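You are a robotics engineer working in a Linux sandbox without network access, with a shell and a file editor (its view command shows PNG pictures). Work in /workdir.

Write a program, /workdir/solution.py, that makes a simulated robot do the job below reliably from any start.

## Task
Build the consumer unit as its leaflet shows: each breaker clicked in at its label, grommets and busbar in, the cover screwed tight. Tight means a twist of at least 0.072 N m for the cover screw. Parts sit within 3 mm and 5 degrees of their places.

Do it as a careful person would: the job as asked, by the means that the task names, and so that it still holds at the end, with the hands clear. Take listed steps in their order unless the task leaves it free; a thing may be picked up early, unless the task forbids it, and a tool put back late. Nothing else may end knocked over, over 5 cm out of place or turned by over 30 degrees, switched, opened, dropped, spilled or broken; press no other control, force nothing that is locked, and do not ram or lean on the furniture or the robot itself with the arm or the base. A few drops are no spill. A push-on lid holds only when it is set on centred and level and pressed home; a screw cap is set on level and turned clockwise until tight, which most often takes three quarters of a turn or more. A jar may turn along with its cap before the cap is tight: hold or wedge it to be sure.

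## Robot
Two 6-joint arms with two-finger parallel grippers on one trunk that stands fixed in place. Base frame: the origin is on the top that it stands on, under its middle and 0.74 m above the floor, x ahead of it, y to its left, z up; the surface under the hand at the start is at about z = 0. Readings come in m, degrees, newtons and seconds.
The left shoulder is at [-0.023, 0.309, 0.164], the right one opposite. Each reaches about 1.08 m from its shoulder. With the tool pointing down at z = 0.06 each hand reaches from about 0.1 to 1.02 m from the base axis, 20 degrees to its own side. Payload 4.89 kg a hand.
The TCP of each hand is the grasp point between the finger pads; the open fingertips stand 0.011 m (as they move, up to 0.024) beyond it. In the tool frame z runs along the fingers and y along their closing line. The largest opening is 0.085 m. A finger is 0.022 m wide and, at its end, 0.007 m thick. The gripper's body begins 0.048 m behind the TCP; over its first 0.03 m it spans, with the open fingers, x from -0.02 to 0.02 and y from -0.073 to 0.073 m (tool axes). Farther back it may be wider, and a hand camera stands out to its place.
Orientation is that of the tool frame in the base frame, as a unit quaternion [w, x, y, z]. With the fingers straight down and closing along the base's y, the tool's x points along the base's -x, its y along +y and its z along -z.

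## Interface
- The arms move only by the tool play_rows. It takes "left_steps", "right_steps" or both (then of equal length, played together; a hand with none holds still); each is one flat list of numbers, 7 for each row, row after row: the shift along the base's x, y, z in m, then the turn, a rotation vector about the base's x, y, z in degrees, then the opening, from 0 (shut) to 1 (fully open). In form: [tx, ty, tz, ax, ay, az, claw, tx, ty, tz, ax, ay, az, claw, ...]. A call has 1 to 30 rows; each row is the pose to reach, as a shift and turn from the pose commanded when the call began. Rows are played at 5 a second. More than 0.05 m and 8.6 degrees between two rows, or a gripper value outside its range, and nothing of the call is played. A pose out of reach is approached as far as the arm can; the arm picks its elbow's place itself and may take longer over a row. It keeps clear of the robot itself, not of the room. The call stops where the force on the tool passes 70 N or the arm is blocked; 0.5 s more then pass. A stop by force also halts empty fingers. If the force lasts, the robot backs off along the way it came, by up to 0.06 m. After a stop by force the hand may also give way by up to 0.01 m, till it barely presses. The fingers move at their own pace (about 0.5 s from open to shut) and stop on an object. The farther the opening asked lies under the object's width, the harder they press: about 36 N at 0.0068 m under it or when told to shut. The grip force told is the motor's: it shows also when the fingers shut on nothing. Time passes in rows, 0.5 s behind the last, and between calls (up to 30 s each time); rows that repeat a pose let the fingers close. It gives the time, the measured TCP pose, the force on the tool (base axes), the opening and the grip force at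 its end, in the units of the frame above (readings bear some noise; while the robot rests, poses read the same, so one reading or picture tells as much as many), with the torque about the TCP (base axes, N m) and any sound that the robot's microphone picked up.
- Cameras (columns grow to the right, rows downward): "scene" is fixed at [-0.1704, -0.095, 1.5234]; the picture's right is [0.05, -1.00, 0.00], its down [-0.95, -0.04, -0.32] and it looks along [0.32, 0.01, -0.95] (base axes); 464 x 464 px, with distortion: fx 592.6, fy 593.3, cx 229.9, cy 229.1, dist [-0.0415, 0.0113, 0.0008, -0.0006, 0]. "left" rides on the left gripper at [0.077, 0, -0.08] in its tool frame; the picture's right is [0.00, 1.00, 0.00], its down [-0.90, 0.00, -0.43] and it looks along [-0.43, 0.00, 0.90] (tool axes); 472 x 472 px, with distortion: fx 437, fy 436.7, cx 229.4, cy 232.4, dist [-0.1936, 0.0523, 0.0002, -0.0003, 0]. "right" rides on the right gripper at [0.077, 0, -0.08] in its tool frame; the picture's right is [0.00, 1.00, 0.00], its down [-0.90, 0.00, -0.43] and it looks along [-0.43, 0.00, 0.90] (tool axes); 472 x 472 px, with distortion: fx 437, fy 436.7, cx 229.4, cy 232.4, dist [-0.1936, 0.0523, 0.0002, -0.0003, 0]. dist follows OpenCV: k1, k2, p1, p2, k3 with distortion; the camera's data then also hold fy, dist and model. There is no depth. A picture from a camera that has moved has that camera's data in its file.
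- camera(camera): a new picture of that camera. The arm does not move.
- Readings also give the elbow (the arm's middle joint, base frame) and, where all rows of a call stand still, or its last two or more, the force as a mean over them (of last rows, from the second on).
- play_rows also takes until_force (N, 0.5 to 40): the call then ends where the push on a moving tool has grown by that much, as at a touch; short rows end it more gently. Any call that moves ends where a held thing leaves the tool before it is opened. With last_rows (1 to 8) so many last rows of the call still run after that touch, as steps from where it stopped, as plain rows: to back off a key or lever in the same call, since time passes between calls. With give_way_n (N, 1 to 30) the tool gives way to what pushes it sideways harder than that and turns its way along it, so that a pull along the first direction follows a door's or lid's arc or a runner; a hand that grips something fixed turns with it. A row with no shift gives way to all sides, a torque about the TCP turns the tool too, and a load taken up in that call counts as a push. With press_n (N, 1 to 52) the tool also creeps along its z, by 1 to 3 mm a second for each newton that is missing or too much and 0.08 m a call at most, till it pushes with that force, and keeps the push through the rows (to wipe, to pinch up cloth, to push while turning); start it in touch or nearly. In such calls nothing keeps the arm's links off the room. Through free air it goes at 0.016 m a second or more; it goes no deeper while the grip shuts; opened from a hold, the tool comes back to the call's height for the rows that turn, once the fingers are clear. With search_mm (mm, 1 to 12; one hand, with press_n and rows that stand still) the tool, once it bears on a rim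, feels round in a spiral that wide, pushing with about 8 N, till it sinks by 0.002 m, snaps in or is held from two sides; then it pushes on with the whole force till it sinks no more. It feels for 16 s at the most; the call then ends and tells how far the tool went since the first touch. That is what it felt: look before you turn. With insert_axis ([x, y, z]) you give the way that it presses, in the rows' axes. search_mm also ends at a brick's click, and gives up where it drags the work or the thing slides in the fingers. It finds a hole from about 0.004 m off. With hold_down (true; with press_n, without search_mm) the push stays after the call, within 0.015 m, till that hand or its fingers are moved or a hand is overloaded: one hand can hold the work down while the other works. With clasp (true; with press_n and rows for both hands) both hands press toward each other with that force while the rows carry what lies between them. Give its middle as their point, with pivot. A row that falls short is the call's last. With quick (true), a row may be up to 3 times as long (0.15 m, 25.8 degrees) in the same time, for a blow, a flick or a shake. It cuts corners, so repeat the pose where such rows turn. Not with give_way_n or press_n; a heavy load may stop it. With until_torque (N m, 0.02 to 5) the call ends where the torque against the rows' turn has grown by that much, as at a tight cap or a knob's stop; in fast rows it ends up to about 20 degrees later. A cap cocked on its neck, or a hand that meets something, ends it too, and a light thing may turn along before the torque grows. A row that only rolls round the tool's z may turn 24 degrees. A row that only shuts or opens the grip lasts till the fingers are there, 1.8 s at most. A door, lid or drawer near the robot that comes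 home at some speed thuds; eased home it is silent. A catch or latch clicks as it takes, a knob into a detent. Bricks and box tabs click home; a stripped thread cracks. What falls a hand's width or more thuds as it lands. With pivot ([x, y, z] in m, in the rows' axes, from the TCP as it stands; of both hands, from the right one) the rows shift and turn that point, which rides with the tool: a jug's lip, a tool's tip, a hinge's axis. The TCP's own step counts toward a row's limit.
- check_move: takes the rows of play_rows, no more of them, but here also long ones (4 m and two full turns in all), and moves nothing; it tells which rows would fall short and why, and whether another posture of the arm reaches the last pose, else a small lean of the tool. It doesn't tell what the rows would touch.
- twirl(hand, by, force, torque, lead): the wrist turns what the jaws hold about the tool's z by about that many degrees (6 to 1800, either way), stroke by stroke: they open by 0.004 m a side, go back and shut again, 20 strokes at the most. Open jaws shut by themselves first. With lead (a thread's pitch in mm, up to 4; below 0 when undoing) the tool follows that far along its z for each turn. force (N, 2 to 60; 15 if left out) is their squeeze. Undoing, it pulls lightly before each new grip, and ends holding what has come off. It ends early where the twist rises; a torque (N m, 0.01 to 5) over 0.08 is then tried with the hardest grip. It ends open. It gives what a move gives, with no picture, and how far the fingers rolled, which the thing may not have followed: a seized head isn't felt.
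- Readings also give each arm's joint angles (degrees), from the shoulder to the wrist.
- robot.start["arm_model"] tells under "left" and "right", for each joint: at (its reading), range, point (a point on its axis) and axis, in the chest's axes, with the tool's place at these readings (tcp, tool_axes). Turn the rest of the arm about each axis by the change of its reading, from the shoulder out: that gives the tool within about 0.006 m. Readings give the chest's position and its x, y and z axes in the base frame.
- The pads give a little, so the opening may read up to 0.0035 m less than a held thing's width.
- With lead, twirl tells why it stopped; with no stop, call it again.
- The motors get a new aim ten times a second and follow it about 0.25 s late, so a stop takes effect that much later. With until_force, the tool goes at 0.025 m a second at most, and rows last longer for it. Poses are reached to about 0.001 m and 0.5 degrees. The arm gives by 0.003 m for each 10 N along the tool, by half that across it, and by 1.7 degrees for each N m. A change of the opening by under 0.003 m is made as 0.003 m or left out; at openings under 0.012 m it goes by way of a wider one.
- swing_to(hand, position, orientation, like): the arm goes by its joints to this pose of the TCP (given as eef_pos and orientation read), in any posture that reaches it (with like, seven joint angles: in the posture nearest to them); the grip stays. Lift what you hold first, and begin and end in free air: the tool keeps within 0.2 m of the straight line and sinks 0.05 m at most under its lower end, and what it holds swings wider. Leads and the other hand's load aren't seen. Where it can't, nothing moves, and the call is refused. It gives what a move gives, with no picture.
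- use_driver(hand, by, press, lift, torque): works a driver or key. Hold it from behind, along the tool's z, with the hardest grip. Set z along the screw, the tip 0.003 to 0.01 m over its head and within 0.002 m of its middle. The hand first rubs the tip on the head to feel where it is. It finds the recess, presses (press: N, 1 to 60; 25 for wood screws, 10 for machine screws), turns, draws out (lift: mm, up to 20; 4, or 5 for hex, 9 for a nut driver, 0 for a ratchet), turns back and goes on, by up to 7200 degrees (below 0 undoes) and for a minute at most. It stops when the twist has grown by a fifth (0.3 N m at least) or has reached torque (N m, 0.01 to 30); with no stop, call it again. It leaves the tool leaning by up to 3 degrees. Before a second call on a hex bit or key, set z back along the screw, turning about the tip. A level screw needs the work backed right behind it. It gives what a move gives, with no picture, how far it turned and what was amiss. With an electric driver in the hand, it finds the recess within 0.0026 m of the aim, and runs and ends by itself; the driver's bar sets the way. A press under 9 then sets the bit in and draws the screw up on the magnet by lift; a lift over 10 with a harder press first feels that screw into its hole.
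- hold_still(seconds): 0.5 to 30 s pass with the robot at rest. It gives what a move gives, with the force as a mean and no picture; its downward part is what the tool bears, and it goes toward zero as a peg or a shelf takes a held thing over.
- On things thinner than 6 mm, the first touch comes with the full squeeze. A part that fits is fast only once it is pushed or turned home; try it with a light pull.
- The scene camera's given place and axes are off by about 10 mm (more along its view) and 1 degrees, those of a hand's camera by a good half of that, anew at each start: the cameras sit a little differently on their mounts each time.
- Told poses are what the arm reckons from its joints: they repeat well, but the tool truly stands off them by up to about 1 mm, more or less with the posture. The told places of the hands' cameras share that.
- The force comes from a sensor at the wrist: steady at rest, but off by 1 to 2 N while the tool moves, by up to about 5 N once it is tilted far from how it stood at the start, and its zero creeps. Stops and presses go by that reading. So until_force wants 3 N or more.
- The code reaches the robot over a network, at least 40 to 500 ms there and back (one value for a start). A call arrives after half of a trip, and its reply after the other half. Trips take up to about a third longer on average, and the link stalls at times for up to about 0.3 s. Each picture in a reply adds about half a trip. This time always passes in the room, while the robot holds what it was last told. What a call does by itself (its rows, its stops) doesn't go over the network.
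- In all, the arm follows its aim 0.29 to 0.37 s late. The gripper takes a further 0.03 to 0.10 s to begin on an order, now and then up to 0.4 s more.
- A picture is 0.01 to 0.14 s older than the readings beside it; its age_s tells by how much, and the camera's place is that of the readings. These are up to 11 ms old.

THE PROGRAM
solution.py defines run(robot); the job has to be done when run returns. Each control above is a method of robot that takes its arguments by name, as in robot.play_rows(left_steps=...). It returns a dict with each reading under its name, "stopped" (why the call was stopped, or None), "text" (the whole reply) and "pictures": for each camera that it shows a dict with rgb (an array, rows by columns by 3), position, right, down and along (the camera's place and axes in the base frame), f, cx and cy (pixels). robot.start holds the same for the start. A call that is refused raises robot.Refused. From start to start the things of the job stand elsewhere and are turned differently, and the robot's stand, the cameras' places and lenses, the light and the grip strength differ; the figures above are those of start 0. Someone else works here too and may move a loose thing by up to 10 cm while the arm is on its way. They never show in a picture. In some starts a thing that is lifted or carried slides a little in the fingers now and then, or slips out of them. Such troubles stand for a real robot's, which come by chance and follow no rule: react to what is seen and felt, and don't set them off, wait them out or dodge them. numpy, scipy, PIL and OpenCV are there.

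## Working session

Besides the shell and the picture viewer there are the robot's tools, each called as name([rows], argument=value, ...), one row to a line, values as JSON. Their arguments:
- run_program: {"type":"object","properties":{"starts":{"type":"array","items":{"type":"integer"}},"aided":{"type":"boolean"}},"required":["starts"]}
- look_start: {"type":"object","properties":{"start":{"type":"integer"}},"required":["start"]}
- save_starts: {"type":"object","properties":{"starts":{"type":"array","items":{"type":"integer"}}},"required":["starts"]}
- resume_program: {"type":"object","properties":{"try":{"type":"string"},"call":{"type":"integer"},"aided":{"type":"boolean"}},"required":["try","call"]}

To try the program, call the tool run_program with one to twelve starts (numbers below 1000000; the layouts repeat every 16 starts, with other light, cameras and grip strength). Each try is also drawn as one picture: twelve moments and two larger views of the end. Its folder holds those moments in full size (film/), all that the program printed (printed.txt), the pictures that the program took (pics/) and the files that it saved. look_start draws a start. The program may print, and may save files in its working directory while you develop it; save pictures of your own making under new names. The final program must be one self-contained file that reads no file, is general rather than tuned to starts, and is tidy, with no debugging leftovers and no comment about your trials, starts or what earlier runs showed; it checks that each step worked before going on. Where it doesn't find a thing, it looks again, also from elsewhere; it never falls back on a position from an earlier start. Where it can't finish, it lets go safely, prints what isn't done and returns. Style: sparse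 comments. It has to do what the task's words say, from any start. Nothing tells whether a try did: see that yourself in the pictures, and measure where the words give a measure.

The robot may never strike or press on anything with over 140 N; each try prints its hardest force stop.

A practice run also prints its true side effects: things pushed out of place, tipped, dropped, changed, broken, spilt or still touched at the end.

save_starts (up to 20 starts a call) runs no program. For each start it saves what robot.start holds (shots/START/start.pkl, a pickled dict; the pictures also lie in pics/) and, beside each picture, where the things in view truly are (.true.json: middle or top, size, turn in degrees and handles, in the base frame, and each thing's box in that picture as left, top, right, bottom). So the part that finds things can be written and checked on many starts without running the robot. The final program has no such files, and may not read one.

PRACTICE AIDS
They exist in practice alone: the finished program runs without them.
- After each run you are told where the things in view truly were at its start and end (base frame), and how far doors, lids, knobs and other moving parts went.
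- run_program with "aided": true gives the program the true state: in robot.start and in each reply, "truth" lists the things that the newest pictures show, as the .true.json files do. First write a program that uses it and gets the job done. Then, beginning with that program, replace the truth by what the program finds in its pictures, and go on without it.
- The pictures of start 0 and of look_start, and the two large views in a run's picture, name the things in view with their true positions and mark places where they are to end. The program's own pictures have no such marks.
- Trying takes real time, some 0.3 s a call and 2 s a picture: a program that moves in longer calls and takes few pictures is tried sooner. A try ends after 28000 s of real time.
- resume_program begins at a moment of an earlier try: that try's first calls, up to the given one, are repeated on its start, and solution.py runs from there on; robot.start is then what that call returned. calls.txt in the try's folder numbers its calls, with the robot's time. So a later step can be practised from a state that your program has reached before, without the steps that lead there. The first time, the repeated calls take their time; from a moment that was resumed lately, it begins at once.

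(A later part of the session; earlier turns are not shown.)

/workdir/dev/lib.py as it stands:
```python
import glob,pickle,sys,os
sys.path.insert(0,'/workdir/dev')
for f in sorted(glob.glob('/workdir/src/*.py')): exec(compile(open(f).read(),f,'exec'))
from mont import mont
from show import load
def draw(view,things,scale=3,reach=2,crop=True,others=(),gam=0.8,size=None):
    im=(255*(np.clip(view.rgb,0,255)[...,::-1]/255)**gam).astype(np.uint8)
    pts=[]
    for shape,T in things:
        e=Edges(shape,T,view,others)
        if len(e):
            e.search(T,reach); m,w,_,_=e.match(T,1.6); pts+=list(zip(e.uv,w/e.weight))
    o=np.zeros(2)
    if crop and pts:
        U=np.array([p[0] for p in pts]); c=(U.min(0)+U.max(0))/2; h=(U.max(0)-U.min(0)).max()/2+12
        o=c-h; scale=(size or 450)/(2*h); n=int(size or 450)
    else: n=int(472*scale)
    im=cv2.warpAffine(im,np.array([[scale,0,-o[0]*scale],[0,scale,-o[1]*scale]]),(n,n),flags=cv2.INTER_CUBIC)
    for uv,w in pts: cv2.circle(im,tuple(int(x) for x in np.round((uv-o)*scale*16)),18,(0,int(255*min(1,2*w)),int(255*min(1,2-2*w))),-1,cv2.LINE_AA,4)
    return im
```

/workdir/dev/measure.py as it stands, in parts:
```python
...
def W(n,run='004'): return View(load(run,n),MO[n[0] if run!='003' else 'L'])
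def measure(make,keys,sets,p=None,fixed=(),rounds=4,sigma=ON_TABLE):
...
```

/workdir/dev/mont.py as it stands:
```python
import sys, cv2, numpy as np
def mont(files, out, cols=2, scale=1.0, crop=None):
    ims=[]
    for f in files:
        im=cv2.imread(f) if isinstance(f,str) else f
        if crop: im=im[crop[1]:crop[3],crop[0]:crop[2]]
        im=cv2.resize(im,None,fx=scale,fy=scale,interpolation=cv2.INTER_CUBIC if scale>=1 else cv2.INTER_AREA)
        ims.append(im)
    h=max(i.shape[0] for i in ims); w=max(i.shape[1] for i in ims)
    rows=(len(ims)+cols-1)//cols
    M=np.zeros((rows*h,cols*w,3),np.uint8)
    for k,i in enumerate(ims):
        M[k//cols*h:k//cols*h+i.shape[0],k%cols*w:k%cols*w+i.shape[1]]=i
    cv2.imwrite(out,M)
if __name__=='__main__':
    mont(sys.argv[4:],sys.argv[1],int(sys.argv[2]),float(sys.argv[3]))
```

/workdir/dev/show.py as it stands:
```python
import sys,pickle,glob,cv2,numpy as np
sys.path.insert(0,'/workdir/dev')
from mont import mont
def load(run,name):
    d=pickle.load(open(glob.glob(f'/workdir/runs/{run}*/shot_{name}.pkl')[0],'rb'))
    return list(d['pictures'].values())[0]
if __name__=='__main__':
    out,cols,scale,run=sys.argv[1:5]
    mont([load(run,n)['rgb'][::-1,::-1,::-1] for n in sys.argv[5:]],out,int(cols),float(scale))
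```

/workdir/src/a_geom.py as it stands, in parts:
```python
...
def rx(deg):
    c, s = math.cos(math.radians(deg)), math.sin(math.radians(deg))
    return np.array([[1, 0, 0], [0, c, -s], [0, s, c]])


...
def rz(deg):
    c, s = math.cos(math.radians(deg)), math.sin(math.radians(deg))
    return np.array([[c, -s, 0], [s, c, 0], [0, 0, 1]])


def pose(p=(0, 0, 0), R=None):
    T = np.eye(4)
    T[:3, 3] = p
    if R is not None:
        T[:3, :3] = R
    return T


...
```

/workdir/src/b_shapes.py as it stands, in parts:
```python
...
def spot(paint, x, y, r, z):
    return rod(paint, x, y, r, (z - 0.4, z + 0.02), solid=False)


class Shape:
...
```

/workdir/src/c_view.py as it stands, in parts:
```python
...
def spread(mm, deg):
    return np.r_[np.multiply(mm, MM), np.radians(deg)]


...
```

View /workdir/v/a.png

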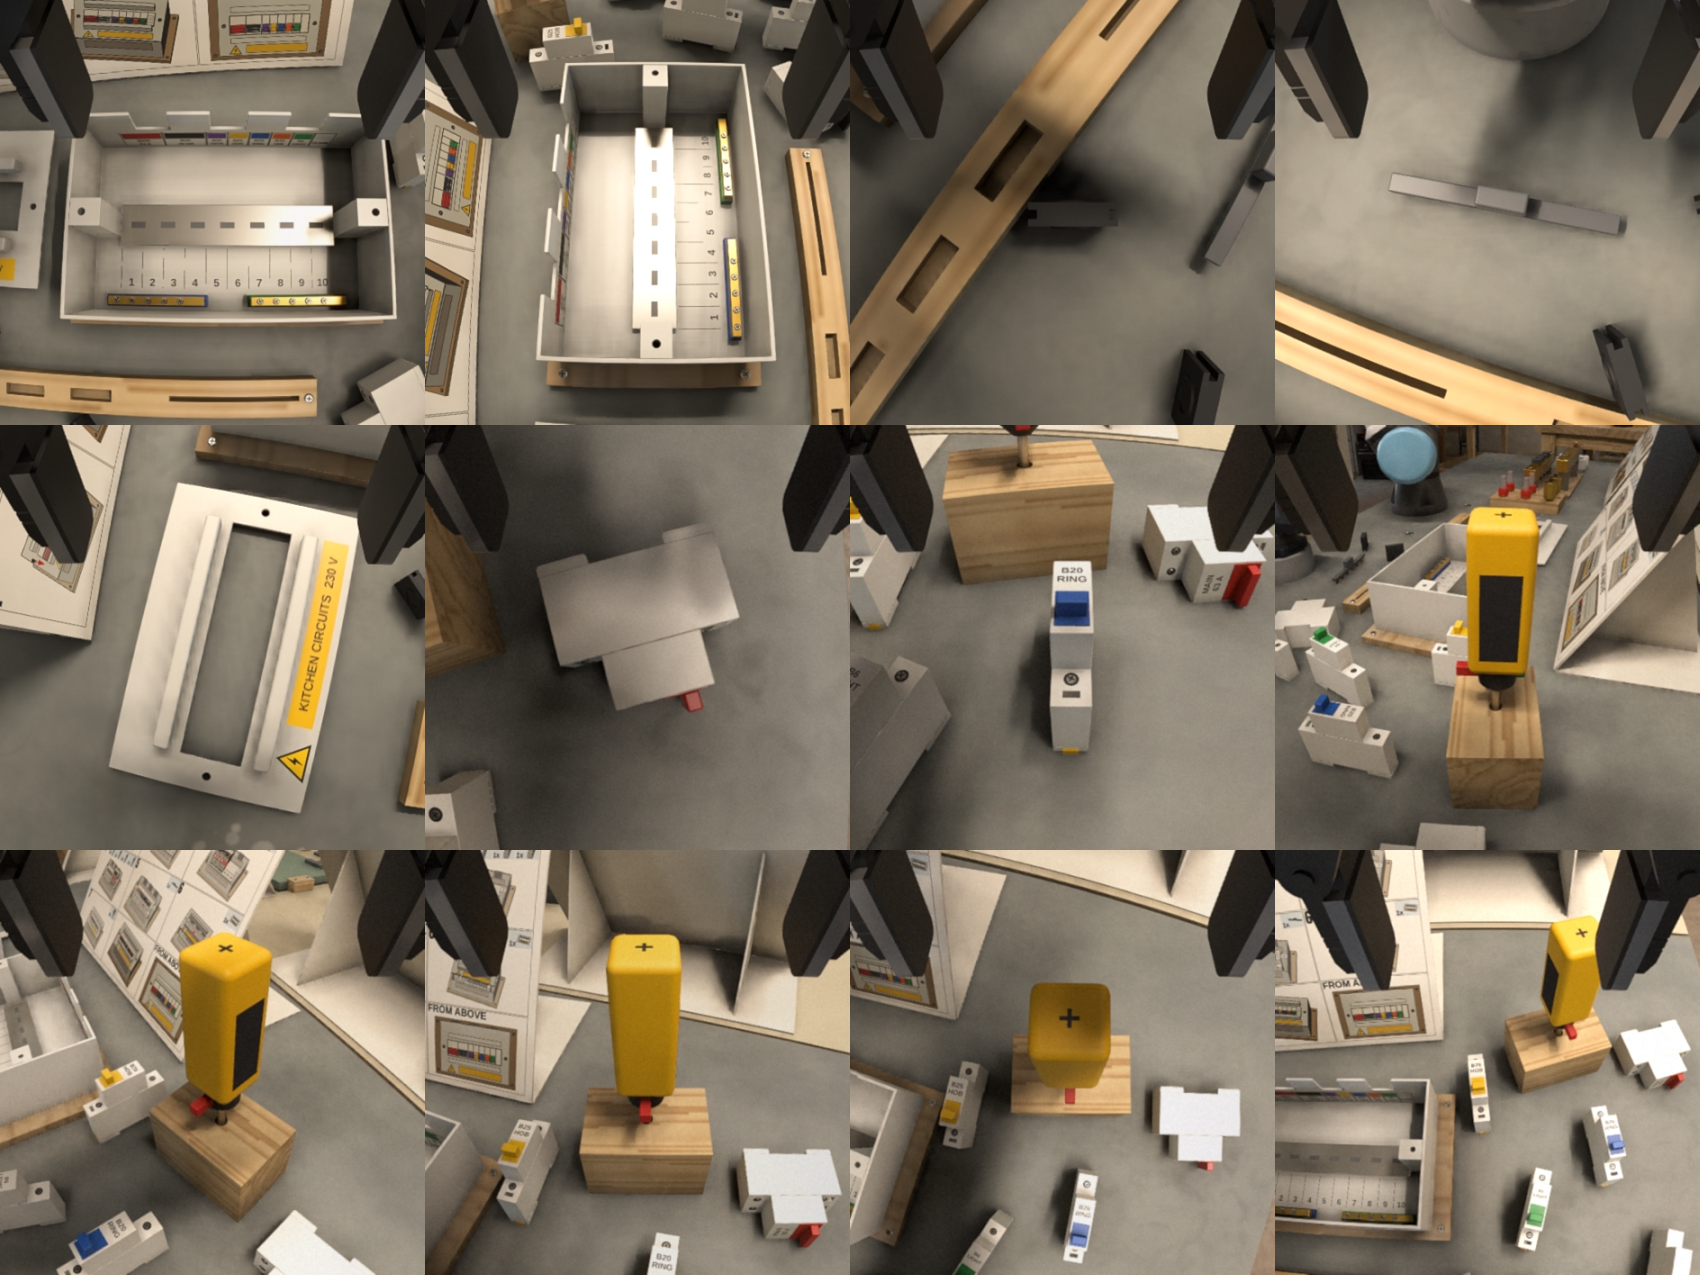

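```bash
cd /workdir; python3 - <<'E'
import pickle,glob
d=pickle.load(open('shots/0/start.pkl','rb'))
print(d.keys())
print(d['arm_model']['left'])
print({k:v for k,v in d['pictures']['left'].items() if k!='rgb'})
d=pickle.load(open('runs/004_start0/shot_Lbox1.pkl','rb'))
print(d.keys()); print({k:v for k,v in d['pictures']['left'].items() if k!='rgb'}); print(d['text'])
E
cat runs/004_start0/calls.txt | head -20; cat shots/0/pics/000_left.true.json | head -c 1500
```

```text
dict_keys(['stopped', 'text', 'clock', 'left_eef_pos', 'left_orientation', 'left_ft_force', 'left_moment', 'left_finger_gap', 'left_gripper_force', 'left_joint angles', 'left_elbow', 'right_eef_pos', 'right_orientation', 'right_ft_force', 'right_moment', 'right_finger_gap', 'right_gripper_force', 'right_joint angles', 'right_elbow', 'chest position', 'chest axes', 'pictures', 'arm_model'])
{'at': [36.77, 17.05, 0.0, 80.19, 97.22, 90.09, 36.68], 'range': [[-170.0, 170.0], [-95.0, 112.0], [0.0, 0.0], [2.0, 164.0], [-66.0, 273.0], [-170.0, 170.0], [-175.0, 175.0]], 'point': [[0.06, 0.42, 0.0], [-0.0226, 0.3095, 0.0], [-0.0226, 0.3095, 0.0], [0.1556, 0.3398, 0.4064], [0.4671, 0.107, 0.357], [0.3911, 0.0053, 0.357], [0.4712, -0.0544, 0.2569]], 'axis': [[0.0, 0.0, -1.0], [0.5987, 0.801, 0.0], [0.0, 0.0, 0.0], [0.5987, 0.801, 0.0], [-0.5987, -0.801, 0.0], [0.801, -0.5987, -0.0003], [-0.0007, -0.0014, 1.0]], 'slides': [False, False, False, False, False, False, False], 'tcp': [0.4713, -0.0542, 0.1149], 'tool_axes': [[-1.0, 0.0016, -0.0007], [0.0016, 1.0, 0.0014], [0.0007, 0.0014, -1.0]]}
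{'position': array([ 0.3932, -0.0536,  0.3582]), 'right': array([9.e-04, 1.e+00, 7.e-04]), 'down': array([ 0.9025, -0.0011,  0.4307]), 'along': array([ 4.307e-01,  3.000e-04, -9.025e-01]), 'f': 437.0, 'cx': 229.4, 'cy': 232.4, 'fy': 436.7, 'dist': array([-0.1936,  0.0523,  0.0002, -0.0003,  0.    ]), 'model': 'radial', 'age_s': 0.04}
dict_keys(['stopped', 'text', 'taken', 'pictures'])
{'position': array([ 0.1809, -0.0091,  0.2935]), 'right': array([0.0014, 1.    , 0.001 ]), 'down': array([ 0.8188, -0.0017,  0.574 ]), 'along': array([ 5.740e-01,  1.000e-04, -8.188e-01]), 'f': 437.0, 'cx': 229.4, 'cy': 232.4, 'fy': 436.7, 'dist': array([-0.1936,  0.0523,  0.0002, -0.0003,  0.    ]), 'model': 'radial', 'age_s': 0.047}
taken
1 2.1 s play_rows
2 4.0 s play_rows
3 4.3 s camera
4 6.5 s play_rows
5 6.8 s camera
6 9.3 s play_rows
7 9.6 s camera
8 12.1 s play_rows
9 12.4 s camera
10 14.8 s play_rows
11 15.1 s camera
12 17.6 s play_rows
13 17.9 s camera
14 21.7 s play_rows
15 22.0 s camera
16 26.7 s play_rows
17 27.0 s camera
18 29.5 s play_rows
19 29.8 s camera
20 33.5 s play_rows
{"time_s": 0.0, "things": [{"name": "comb busbar", "centre": [0.121, 0.03, 0.014], "size": [0.106, 0.009, 0.027], "yaw": 97.0, "tilt": 0, "foot_top_z": [0.0, 0.027]}, {"name": "cable grommet", "centre": [0.248, 0.208, 0.015], "size": [0.034, 0.009, 0.031], "yaw": -46.0, "tilt": 0, "foot_top_z": [0.0, 0.031]}, {"name": "cable grommet", "centre": [0.084, 0.134, 0.015], "size": [0.034, 0.009, 0.031], "yaw": -62.0, "tilt": 0, "foot_top_z": [0.0, 0.031]}, {"name": "cable grommet", "centre": [0.175, 0.102, 0.015], "size": [0.034, 0.009, 0.031], "yaw": 36.0, "tilt": 0, "foot_top_z": [0.0, 0.031]}, {"name": "consumer unit cover", "centre": [0.376, 0.268, 0.013], "size": [0.232, 0.15, 0.025], "yaw": -92.0, "tilt":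 0, "foot_top_z": [0.0, 0.025], "box": [460, 42, 484, 115]}, {"name": "main switch", "centre": [0.485, -0.407, 0.018], "size": [0.036, 0.082, 0.081], "yaw": 166.0, "tilt": 90, "foot_top_z": [0.0, 0.036]}, {"name": "earth leakage breaker", "centre": [0.183, -0.152, 0.018], "size": [0.036, 0.082, 0.081], "yaw": 86.0, "tilt": 90, "foot_top_z": [0.0, 0.036]}, {"name": "oven breaker", "centre": [0.184, -0.325, 0.041], "size": [0.018, 0.082, 0.081], "yaw": -94.0, "tilt": 0, "foot_top_z": [0.0, 0.081]}, {"name": "hob breaker", "centre": [0.436, -0.18, 0.041], "size": [0.018, 0.082, 0.081], "yaw": -83.0, "tilt": 0, "foot_top_z": [0.0, 0.081], "box": [17, 36, 97, 155]}, {"name": "socket breaker", "centre": [0.371, -0.32, 0.041], "size": [0.018, 0.082, 0.081], "yaw": -82.0, "tilt": 0, 
```

```bash
cd /workdir; python3 - <<'E'
import sys; sys.path.insert(0,'dev')
from mont import mont
import cv2
mont([f'shots/{s}/pics/000_scene.png' for s in (1,2,4,8,9,10,13,14,15)],'v/a.png',3,1.3)
E
```

```text
(no output)
```

View /workdir/v/a.png

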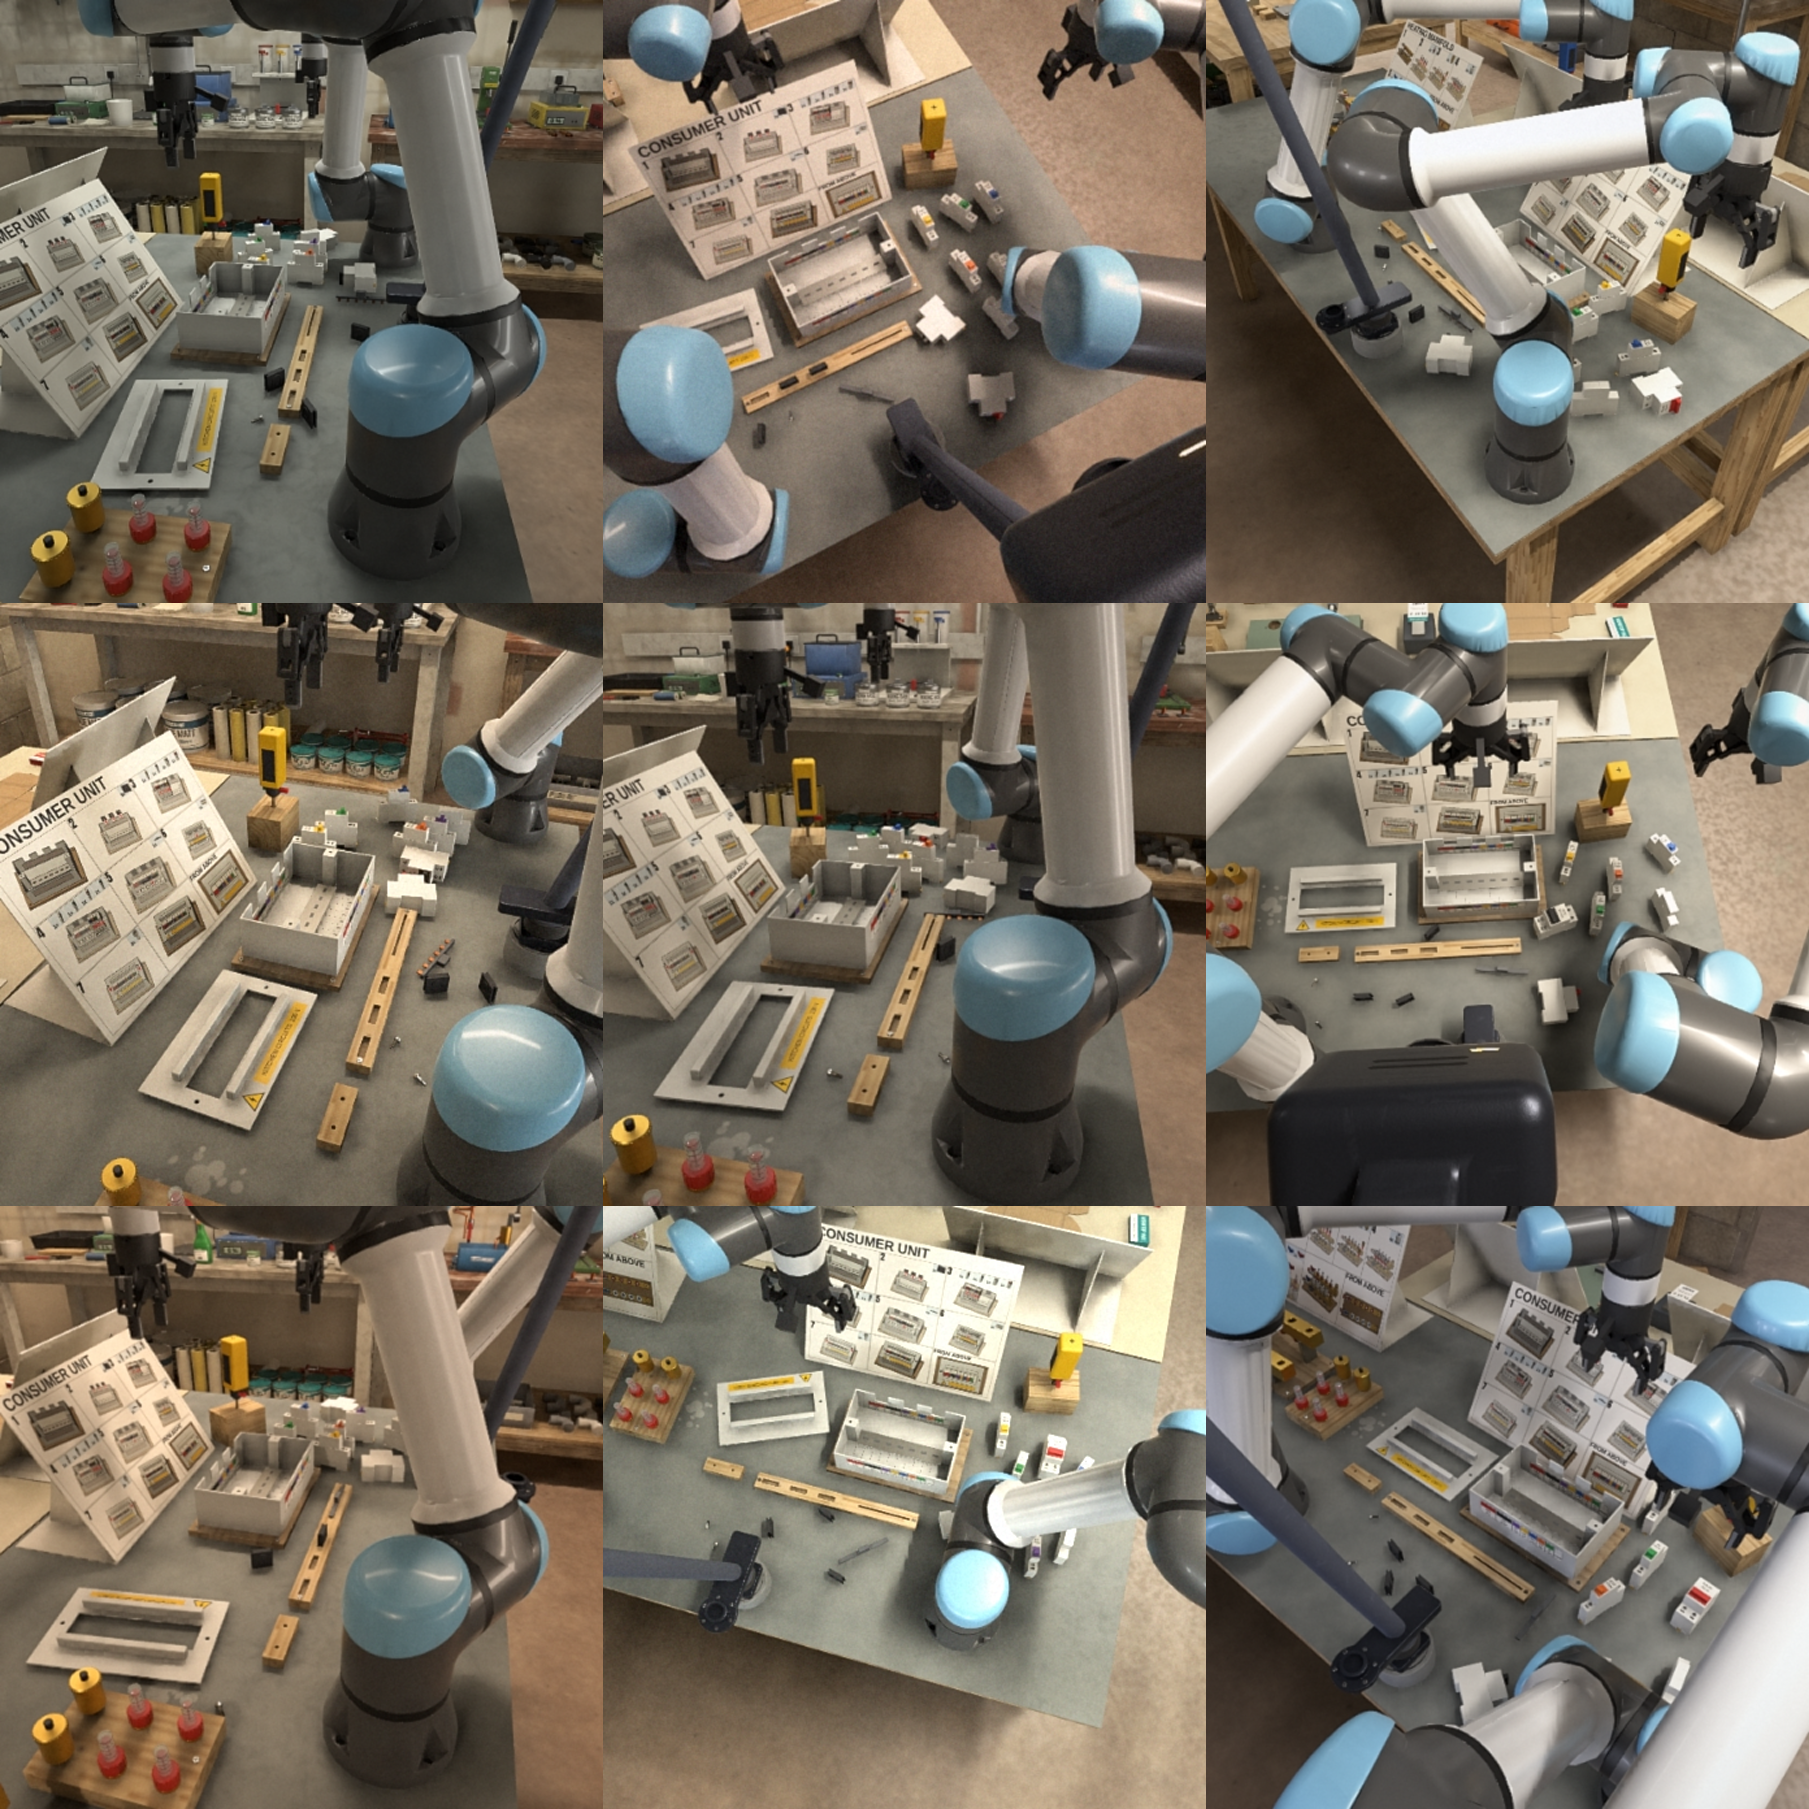

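```bash
cd /workdir; df -h . | tail -1; du -sh runs/*; ls runs/004_start0/pics | head; cat runs/004_start0/pics/$(ls runs/004_start0/pics | grep json | sed -n 5p); cat dev/cal0.py | head -40; python3 -c "
import pickle;print(pickle.load(open('dev/cal0.pkl','rb')))"; python3 dev/show.py v/a.png 4 0.9 003 000 001 002 003 004 005 006 007 008 009 010
```

```text
/dev/vda        252G  1.5G   80G   2% /
884K	runs/002_start5
15M	runs/003_start0
49M	runs/004_start0
13M	runs/005_start0
8.5M	runs/006_start2
000_left.json
000_left.png
000_right.json
000_right.png
000_scene.json
000_scene.png
003_left.json
003_left.png
006_left.json
006_left.png
{"position": [0.1809, -0.0091, 0.2935], "right": [0.0014, 1.0, 0.001], "down": [0.8188, -0.0017, 0.574], "along": [0.574, 0.0001, -0.8188], "f": 437.0, "cx": 229.4, "cy": 232.4, "fy": 436.7, "dist": [-0.1936, 0.0523, 0.0002, -0.0003, 0], "model": "radial", "age_s": 0.047}from vis0 import *
sift=cv2.SIFT_create(contrastThreshold=0.015)
out={}
for hand,names in (('L',[('004','Lbox%d'%k) for k in range(9)]+[('004','Lcov%d'%k) for k in range(5)]+[('003','%03d'%k) for k in range(10)]),('R',[('004','Rbox%d'%k) for k in range(8)]+[('004','Rsock%d'%k) for k in range(5)]+[('004','Rdrv%d'%k) for k in range(4)])):
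    vs=[V(load(*n)) for n in names]
    F=[]
    for v in vs:
        k,d=sift.detectAndCompute(cv2.cvtColor(v.rgb,cv2.COLOR_RGB2GRAY),None)
        F.append((v.norm([q.pt for q in k]),d))
    M=[]
    bf=cv2.BFMatcher()
    for i in range(len(vs)):
        for j in range(i):
            m=[a for a,b in bf.knnMatch(F[i][1],F[j][1],k=2) if a.distance<0.65*b.distance]
            if len(m)>10: M.append((i,j,F[i][0][[a.queryIdx for a in m]],F[j][0][[a.trainIdx for a in m]]))
    def res(c):
        for v in vs: v.set(c)
        r=[]
        for i,j,a,b in M:
            A=a@vs[i].R.T; B=b@vs[j].R.T; t=vs[i].p-vs[j].p
            na=np.cross(t,B); nb=np.cross(t,A)
            r.append(437*(A*na).sum(1)/np.sqrt(((na@vs[i].R)[:,:2]**2).sum(1)+((nb@vs[j].R)[:,:2]**2).sum(1)))
        return np.concatenate(r)
    c=np.zeros(6)
    for fs in (5,1,0.3):
        c=least_squares(res,c,loss='cauchy',f_scale=fs,x_scale=[.001]*3+[.003]*3).x
    r=res(c); print(hand,np.round(c[:3]*1000,2),np.round(np.degrees(c[3:]),3),len(r),np.median(abs(r)))
    out[hand]=c
    k=0; o=[]
    for i,j,a,b in M:
        q=r[k:k+len(a)]; k+=len(a); g=q[abs(q)<3]
        if len(g)>25: o.append(f'{names[i][1]}-{names[j][1]} n{len(a)} in{len(g)} med{np.median(g):.2f} mad{np.median(abs(g-np.median(g))):.2f}')
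    print(' | '.join(o[:30]))
pickle.dump(out,open('cal0.pkl','wb'))
{'L': array([ 0.00147144, -0.00085914, -0.00360921, -0.00227459,  0.00651085,
       -0.00519698]), 'R': array([ 0.00021809, -0.00178375,  0.001505  ,  0.00655186,  0.00426153,
        0.00039496])}
```

View /workdir/v/a.png

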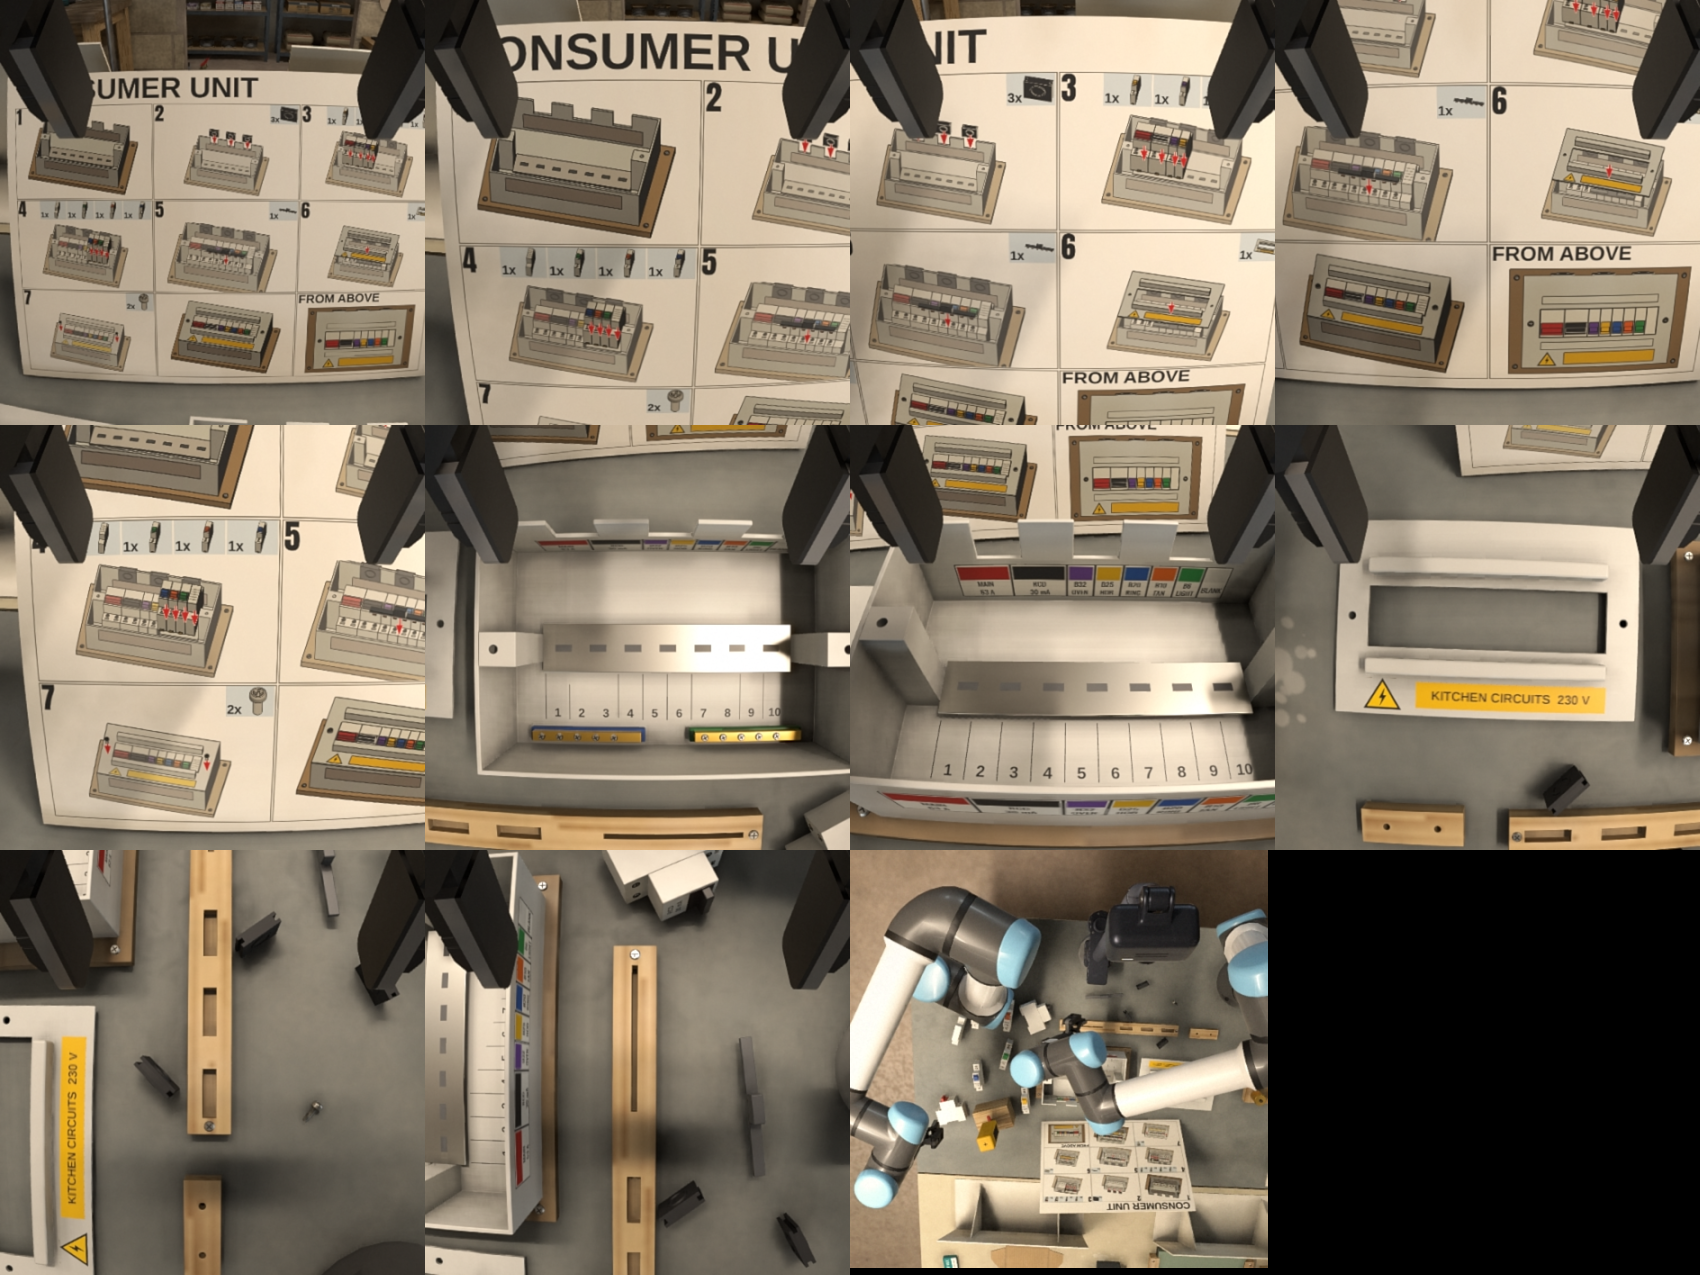

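```bash
cd /workdir; cat dev/measure.py; cat dev/models_p.py | head -60; cat dev/vis0.py
```

```text
from lib import *
exec(open('/workdir/dev/models_p.py').read())
CAL=pickle.load(open('/workdir/dev/cal0.pkl','rb'))
MO={h:pose(c[:3],from_rotvec(c[3:])) for h,c in CAL.items()}
def W(n,run='004'): return View(load(run,n),MO[n[0] if run!='003' else 'L'])
def measure(make,keys,sets,p=None,fixed=(),rounds=4,sigma=ON_TABLE):
    p=dict(keys,**(p or {}))
    Ts=[s[0] for s in sets]
    for it in range(rounds):
        sh=make(p)
        for i,s in enumerate(sets): Ts[i],sc,n=fit(sh,Ts[i],s[1],sigma,reaches=(8,6,4,2.5) if it==0 else (2.5,2))
        names=[k for k in p if k not in fixed]
        from scipy.spatial import cKDTree
        shs=[make(dict(p,**{k:p[k]+0.013})) for k in names]
        Js=[];ms=[];ws=[]
        vi=0; nv=sum(len(s[1]) for s in sets)
        for i,s in enumerate(sets):
            for v in s[1]:
                e=Edges(sh,Ts[i],v)
                if not len(e): continue
                e.search(Ts[i],5 if it<2 else 3); m,w,P,sl=e.match(Ts[i],3 if it<2 else 1.2)
                eye=carry(inv(Ts[i]),v.T[:3,3]); cols=[]
                for s2 in shs:
                    Q=s2.outline(eye)[0]; d,ix=cKDTree(Q).query(e.P); D=(Q[ix]-e.P)*(d<0.00008)[:,None]/0.013
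                    cols.append(((D@Ts[i][:3,:3].T)*sl).sum(1))
                Jp=np.zeros((len(m),6*len(sets)+3*nv)); Jp[:,6*i:6*i+6]=twist_rows(P,sl,Ts[i][:3,3],np.eye(3)); Jp[:,6*len(sets)+3*vi:][:,:3]=sl; vi+=1
                Js.append(np.c_[np.array(cols).T,Jp]); ms.append(m); ws.append(w)
        J=np.concatenate(Js);m=np.concatenate(ms);w=np.concatenate(ws)
        pri=np.r_[np.full(len(names),1.5),np.tile(sigma,len(sets)),np.full(3*nv,0.0002)]
        H=J.T@(J*w[:,None])*4+np.diag(pri**-2.); x=np.linalg.solve(H,J.T@(m*w)*4); sd=np.sqrt(np.diag(np.linalg.inv(H)))
        for k,d in zip(names,x): p[k]+=d
        for i in range(len(sets)): Ts[i]=nudge(Ts[i],x[len(names)+6*i:][:6],Ts[i][:3,3],np.eye(3))
    print(' '.join(f'{k}={p[k]:.2f}({s:.2f})' for k,s in zip(names,sd)),'score %.2f'%sc)
    for T in Ts: print('  ',np.round(carry(T,sh.centre)*1000,1),'org',np.round(T[:3,3]*1000,1),np.round(Rotation.from_matrix(T[:3,:3]).as_euler('ZYX',degrees=True),2))
    return make(p),Ts
if __name__=='__main__':
    ims=[]
    vs=[W('Lbox%d'%k) for k in range(9)]+[W('006','003'),W('005','003')]
    T0=pose([0.3535,-0.0142,0],rz(-90))
    sh,Ts=measure(base_shape,base_shape('keys'),[(T0,vs),(T0,[W('Rbox%d'%k) for k in range(8)])],fixed=['zt']); ims+=[draw(vs[k],[(sh,Ts[0])],size=600) for k in (1,6)]
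    vs=[W('Lcov%d'%k) for k in range(5)]
    sh,Ts=measure(cover_shape,cover_shape('keys'),[(pose([.376,.268,0],rz(-92)),vs)],fixed=['z1']); ims+=[draw(vs[1],[(sh,Ts[0])],size=600)]
    vs=[W('Rsock%d'%k) for k in range(5)]
    sh,Ts=measure(lambda p:breaker_shape(1,'blue',p),breaker_shape(1,0,'keys'),[(pose([.371,-.32,0],rz(-82)),vs)]); ims+=[draw(vs[2],[(sh,Ts[0])],size=600)]
    vs=[W('Lgrom%d'%k) for k in range(4)]
    sh,Ts=measure(grommet_shape,grommet_shape('keys'),[(pose([.175,.102,0],rz(36)),vs)]); ims+=[draw(vs[3],[(sh,Ts[0])],size=600)]
    vs=[W('Lbus%d'%k) for k in range(4)]
    sh,Ts=measure(busbar_shape,busbar_shape('keys'),[(pose([.121,.03,0],rz(97)),vs)]); ims+=[draw(vs[2],[(sh,Ts[0])],size=600)]
    mont(ims,'/workdir/v/a.png',3,1)
def breaker_shape(ways, paint, p=None):
    d = dict(w=0.2, L=41, ch=17.7, zf=4.5, zs=46.5, n=22, zn=72, p0=-19, p1=1, pw=1.6, l0=-14.5, l1=-7.5, lw=2.3, zl=81, sy=30, sr=2.8, s0=-37.2, s1=-33.8, sw=3.5, nw=0.0)
    if p == 'keys': return d
    d.update(p or {}); globals().update({'_'+k: v for k, v in d.items()})
    w = 9*ways-_w
    pieces = [box('white', w, _L, (_zf, _zs)), box('white', w-_nw, _n, (_zs, _zn))]
    pieces += [box('white', w, (s*_ch, s*_L), (0, _zf)) for s in (-1, 1)]
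    if paint:
        pieces += [patch(paint, w-_pw, (_p0, _p1), _zn), box(paint, w-_lw, (_l0, _l1), (_zn, _zl))]
        for x in (np.arange(ways)-(ways-1)/2)*18:
            pieces += [spot('black', x, s*_sy, _sr, _zs) for s in (-1, 1)]
            pieces += [patch('black', (x-_sw, x+_sw), (_s0, _s1), _zs)]
    return Shape(pieces)

def base_shape(p=None):
    d = dict(X=116, Y=75, t=3, zt=82, zf=14.5, px=93, py=10, hx=104, hr=2.8, nw=14, nx=60, zn=56, rx=90, ry=17.5, zr=22, bx=132, by=87, zb=12, sx=25, sw=6, sy=2.6)
    if p == 'keys': return d
    d.update(p or {}); globals().update({'_'+k: v for k, v in d.items()})
    far = (_Y-_t, _Y)
    pieces = [box('wood', _bx, _by, (0, _zb)), box('white', _X, _Y, (_zb, _zf)), box('white', _X, (-_Y, _t-_Y), (_zf, _zt)), box('white', _X, far, (_zf, _zn)),
              box('steel', _rx, _ry, (_zr-1, _zr))]
    for s in (-1, 1):
        pieces += [box('white', (s*(_X-_t), s*_X), _Y, (_zf, _zt)), box('white', (s*_px, s*_X), _py, (_zf, _zt)), spot('black', s*_hx, 0, _hr, _zt),
                   box('white', (s*_nw, s*(_nx-_nw)), far, (_zn, _zt)), box('white', (s*(_nx+_nw), s*_X), far, (_zn, _zt))]
    pieces += [patch('grey', (k*_sx-_sw, k*_sx+_sw), _sy, _zr) for k in range(-3, 4)]
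    return Shape(pieces, 6)

def cover_shape(p=None):
    d = dict(X=116, Y=75, z0=5.5, z1=8.5, wx=91, wy=23, rx=87, r0=31.5, r1=43.5, zr=25, hx=104, hr=2.8, l0=-52, l1=92, m0=-70, m1=-50)
    if p == 'keys': return d
    d.update(p or {}); globals().update({'_'+k: v for k, v in d.items()})
    pieces = []
    for s in (-1, 1):
        pieces += [box('white', _X, (s*_wy, s*_Y), (_z0, _z1)), box('white', (s*_wx, s*_X), _wy, (_z0, _z1)), box('white', _rx, (s*_r0, s*_r1), (_z1, _zr)), spot('black', s*_hx, 0, _hr, _z1)]
    pieces += [patch('yellow', (_l0, _l1), (_m0, _m1), _z1)]
    return Shape(pieces, 6)

def grommet_shape(p=None):
    d = dict(X=17, Y=4.5, Z=30.5, gx=13.8, gy=1.7)
    if p == 'keys': return d
    d.update(p or {}); globals().update({'_'+k: v for k, v in d.items()})
    return Shape([box('black', _gx, _gy, (4, _Z))]+[box('black', _X, (s*_gy, s*_Y), (0, _Z)) for s in (-1, 1)], 2)

def busbar_shape(p=None):
    d = dict(X=53, Y=4.5, z0=10, z1=15, tx=11, ty=4, zt=27, w=3, t=1.2)
    if p == 'keys': return d
    d.update(p or {}); globals().update({'_'+k: v for k, v in d.items()})
    return Shape([box('grey', _X, _Y, (_z0, _z1)), box('grey', _tx, _ty, (_z1, _zt))]+[box('copper', (x-_w, x+_w), _t, (0, _z0)) for x in range(-45, 46, 18)], 2.5)

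def screw_shape(p=None):
    d = dict(R=4.5, H=4, r=2.4, L=14)
    if p == 'keys': return d
    d.update(p or {}); globals().update({'_'+k: v for k, v in d.items()})
    return Shape([rod('steel', 0, 0, _R, (0, _H)), rod('steel', 0, 0, _r, (-_L, 0))], 1.2)

def rack_shape(p=None):
    d = dict(X=170, Y=15, Z=14, p0=-160+10, pitch=60, pw=18, py=5, s0=45, s1=155, sy=2)
    if p == 'keys': return d
    d.update(p or {}); globals().update({'_'+k: v for k, v in d.items()})
    return Shape([box('wood', _X, _Y, (0, _Z))]+[patch('copper', (_p0+k*_pitch-_pw, _p0+k*_pitch+_pw), _py, _Z) for k in range(3)]+[patch('black', (_s0, _s1), _sy, _Z)], 6)
import sys,pickle,glob,cv2,numpy as np
sys.path.insert(0,'/workdir/dev')
from show import load
from mont import mont
from scipy.spatial.transform import Rotation as Rot
from scipy.optimize import least_squares
class V:
    def __init__(s,p,cal=np.zeros(6)):
        s.rgb=p['rgb']; s.K=np.array([[p['f'],0,p['cx']],[0,p['fy'],p['cy']],[0,0,1.]]); s.d=np.array(p['dist'],float)
        R=np.c_[p['right'],p['down'],p['along']]; u,_,vt=np.linalg.svd(R); s.R0=u@vt; s.p0=np.array(p['position']); s.set(cal)
    def set(s,c):
        s.R=s.R0@Rot.from_rotvec(c[3:]).as_matrix(); s.p=s.p0+s.R0@c[:3]; return s
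    def proj(s,P):
        c=(np.asarray(P)-s.p)@s.R; x=c[...,0]/c[...,2]; y=c[...,1]/c[...,2]; r=x*x+y*y; k1,k2,p1,p2,k3=s.d
        f=1+r*(k1+r*(k2+r*k3))
        return np.stack([s.K[0,0]*(x*f+2*p1*x*y+p2*(r+2*x*x))+s.K[0,2], s.K[1,1]*(y*f+p1*(r+2*y*y)+2*p2*x*y)+s.K[1,2]],-1)
    def norm(s,uv):
        n=cv2.undistortPointsIter(np.array(uv,float).reshape(-1,1,2),s.K,s.d,None,None,(3,30,1e-9)).reshape(-1,2)
        return np.c_[n,np.ones(len(n))]
    def ortho(s,o,ex,ey,w,h,res):
        """picture of the plane through o; ex to the right, ey up"""
        X,Y=np.meshgrid((np.arange(int(w/res))+.5)*res-w/2,h/2-(np.arange(int(h/res))+.5)*res)
        uv=s.proj(np.array(o)+X[...,None]*np.array(ex)+Y[...,None]*np.array(ey)).astype(np.float32)
        return cv2.remap(s.rgb,uv[...,0],uv[...,1],cv2.INTER_CUBIC)
CAL=pickle.load(open('/workdir/dev/cal0.pkl','rb'))
def W(n,run='004'): return V(load(run,n),CAL[n[0] if run=='004' else 'L'])
def rz(d): return Rot.from_euler('z', d, degrees=True).as_matrix()
def ticks(im,w,h,res,step=0.01,gam=1.0):
    im=np.ascontiguousarray((255*(im[...,::-1]/255.)**gam).astype(np.uint8)); o=im.copy()
    for k in range(-30,31):
        x=int(round((w/2+k*step)/res-.5)); y=int(round((h/2-k*step)/res-.5))
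        cv2.line(o,(x,0),(x,o.shape[0]),(255,255,0),1); cv2.line(o,(0,y),(o.shape[1],y),(255,255,0),1)
    im=cv2.addWeighted(im,.75,o,.25,0)
    for k in range(-30,31):
        x=int(round((w/2+k*step)/res-.5)); y=int(round((h/2-k*step)/res-.5))
        cv2.putText(im,'%g'%round(k*step*1000),(x+1,10),0,.35,(0,0,255),1); cv2.putText(im,'%g'%round(k*step*1000),(0,y-1),0,.35,(0,0,255),1)
    return im
```

```bash
cd /workdir/dev; cat > m3.py <<'E'
from measure import *
def mk(d,f):
    def make(p):
        if p=='keys': return d
        return f(type('P',(),dict(d,**p)))
    return make
ims=[]
leaf=mk(dict(X=210,L=320),lambda p:Shape([box('white',p.X,(0,p.L),(-3,0))],10))
vs=[W('%03d'%k,'003') for k in range(6)]+[W('Lcov0'),W('Lbox0'),W('Lbox3')]
R=rz(-86); T0=pose(np.array([.6,.086,0.003])+R@[0,-.0965,0],R@rx(55))
sh,Ts=measure(leaf,leaf('keys'),[(T0,vs)],sigma=spread((10,10,3),(4,4,4)),rounds=5); ims+=[draw(vs[0],[(sh,Ts[0])],size=600),draw(vs[3],[(sh,Ts[0])],size=600)]
hold=mk(dict(X=35,Y=14,Z=14,h=20,r=2.7),lambda p:Shape([box('wood',p.X,p.Y,(0,p.Z))]+[spot('black',s*p.h,0,p.r,p.Z) for s in (-1,1)],4))
vs=[W('007','003'),W('008','003')]+[W('Lcov%d'%k) for k in range(5)]+[W('Lscrew%d'%k,'005') for k in range(3)]
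sh,Ts=measure(hold,hold('keys'),[(pose([.21,.33,0],rz(-90)),vs)]); ims+=[draw(vs[0],[(sh,Ts[0])],size=600)]
vs=[W('Rdrv%d'%k) for k in range(4)]+[W('Rfing0'),W('Rsock1')]
blk=mk(dict(X=52.5,Y=35,Z=70),lambda p:Shape([box('wood',p.X,p.Y,(0,p.Z))],5))
sh,Ts=measure(blk,blk('keys'),[(pose([.492,-.271,0],rz(-72)),vs)]); ims+=[draw(vs[1],[(sh,Ts[0])],size=600)]
drv=mk(dict(X=20,Y=20,z0=96,z1=219,r=14,zc=86,s=3,py=13,p0=105,p1=175,bx=4,by=33,b0=98,b1=106),lambda p:Shape([box("yellow", p.X,p.Y, (p.z0, p.z1)), rod("black", 0, 0, p.r, (p.zc, p.z0)), rod("steel", 0, 0, p.s, (62, p.zc)),
   box("red", p.bx, (-p.by, -20), (p.b0, p.b1))]+[box('black',(s*(p.X-1),s*(p.X+0.5)),p.py,(p.p0,p.p1)) for s in (-1,1)], 4))
sh,Ts=measure(drv,drv('keys'),[(pose([.492,-.271,0.006],rz(-72)),vs)],sigma=spread((10,10,.2),(1,1,10))); ims+=[draw(vs[k],[(sh,Ts[0])],size=600) for k in (0,1,2,3)]
mont(ims,'/workdir/v/a.png',3,1)
E
python3 m3.py
```

```text
X=211.00(0.23) L=320.71(0.42) score 0.58
   [596.7  85.7 134.2] org [503.2  79.2   4.2] [-85.84   0.15  54.75]
X=36.15(0.10) Y=13.89(0.04) Z=16.23(0.19) h=18.64(0.12) r=2.50(0.06) score 0.63
   [213.2 326.8   7.7] org [ 2.132e+02  3.268e+02 -3.000e-01] [-8.984e+01  2.000e-02 -2.200e-01]
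X=52.43(0.04) Y=34.95(0.04) Z=69.78(0.12) score 0.72
   [ 492.8 -272.5   33.9] org [ 492.8 -272.5   -1. ] [-7.255e+01 -4.000e-02 -9.000e-02]
X=20.12(0.03) Y=20.01(0.04) z0=96.61(0.25) z1=217.74(0.17) r=15.11(0.57) zc=88.77(0.33) s=3.50(0.10) py=12.92(0.05) p0=105.83(0.36) p1=176.69(0.44) bx=3.92(0.07) by=31.29(0.13) b0=98.44(0.21) b1=106.08(0.23) score 0.46
   [ 489.9 -272.5  145.2] org [ 493.4 -273.1    5.1] [-73.59  -0.64  -1.01]
```

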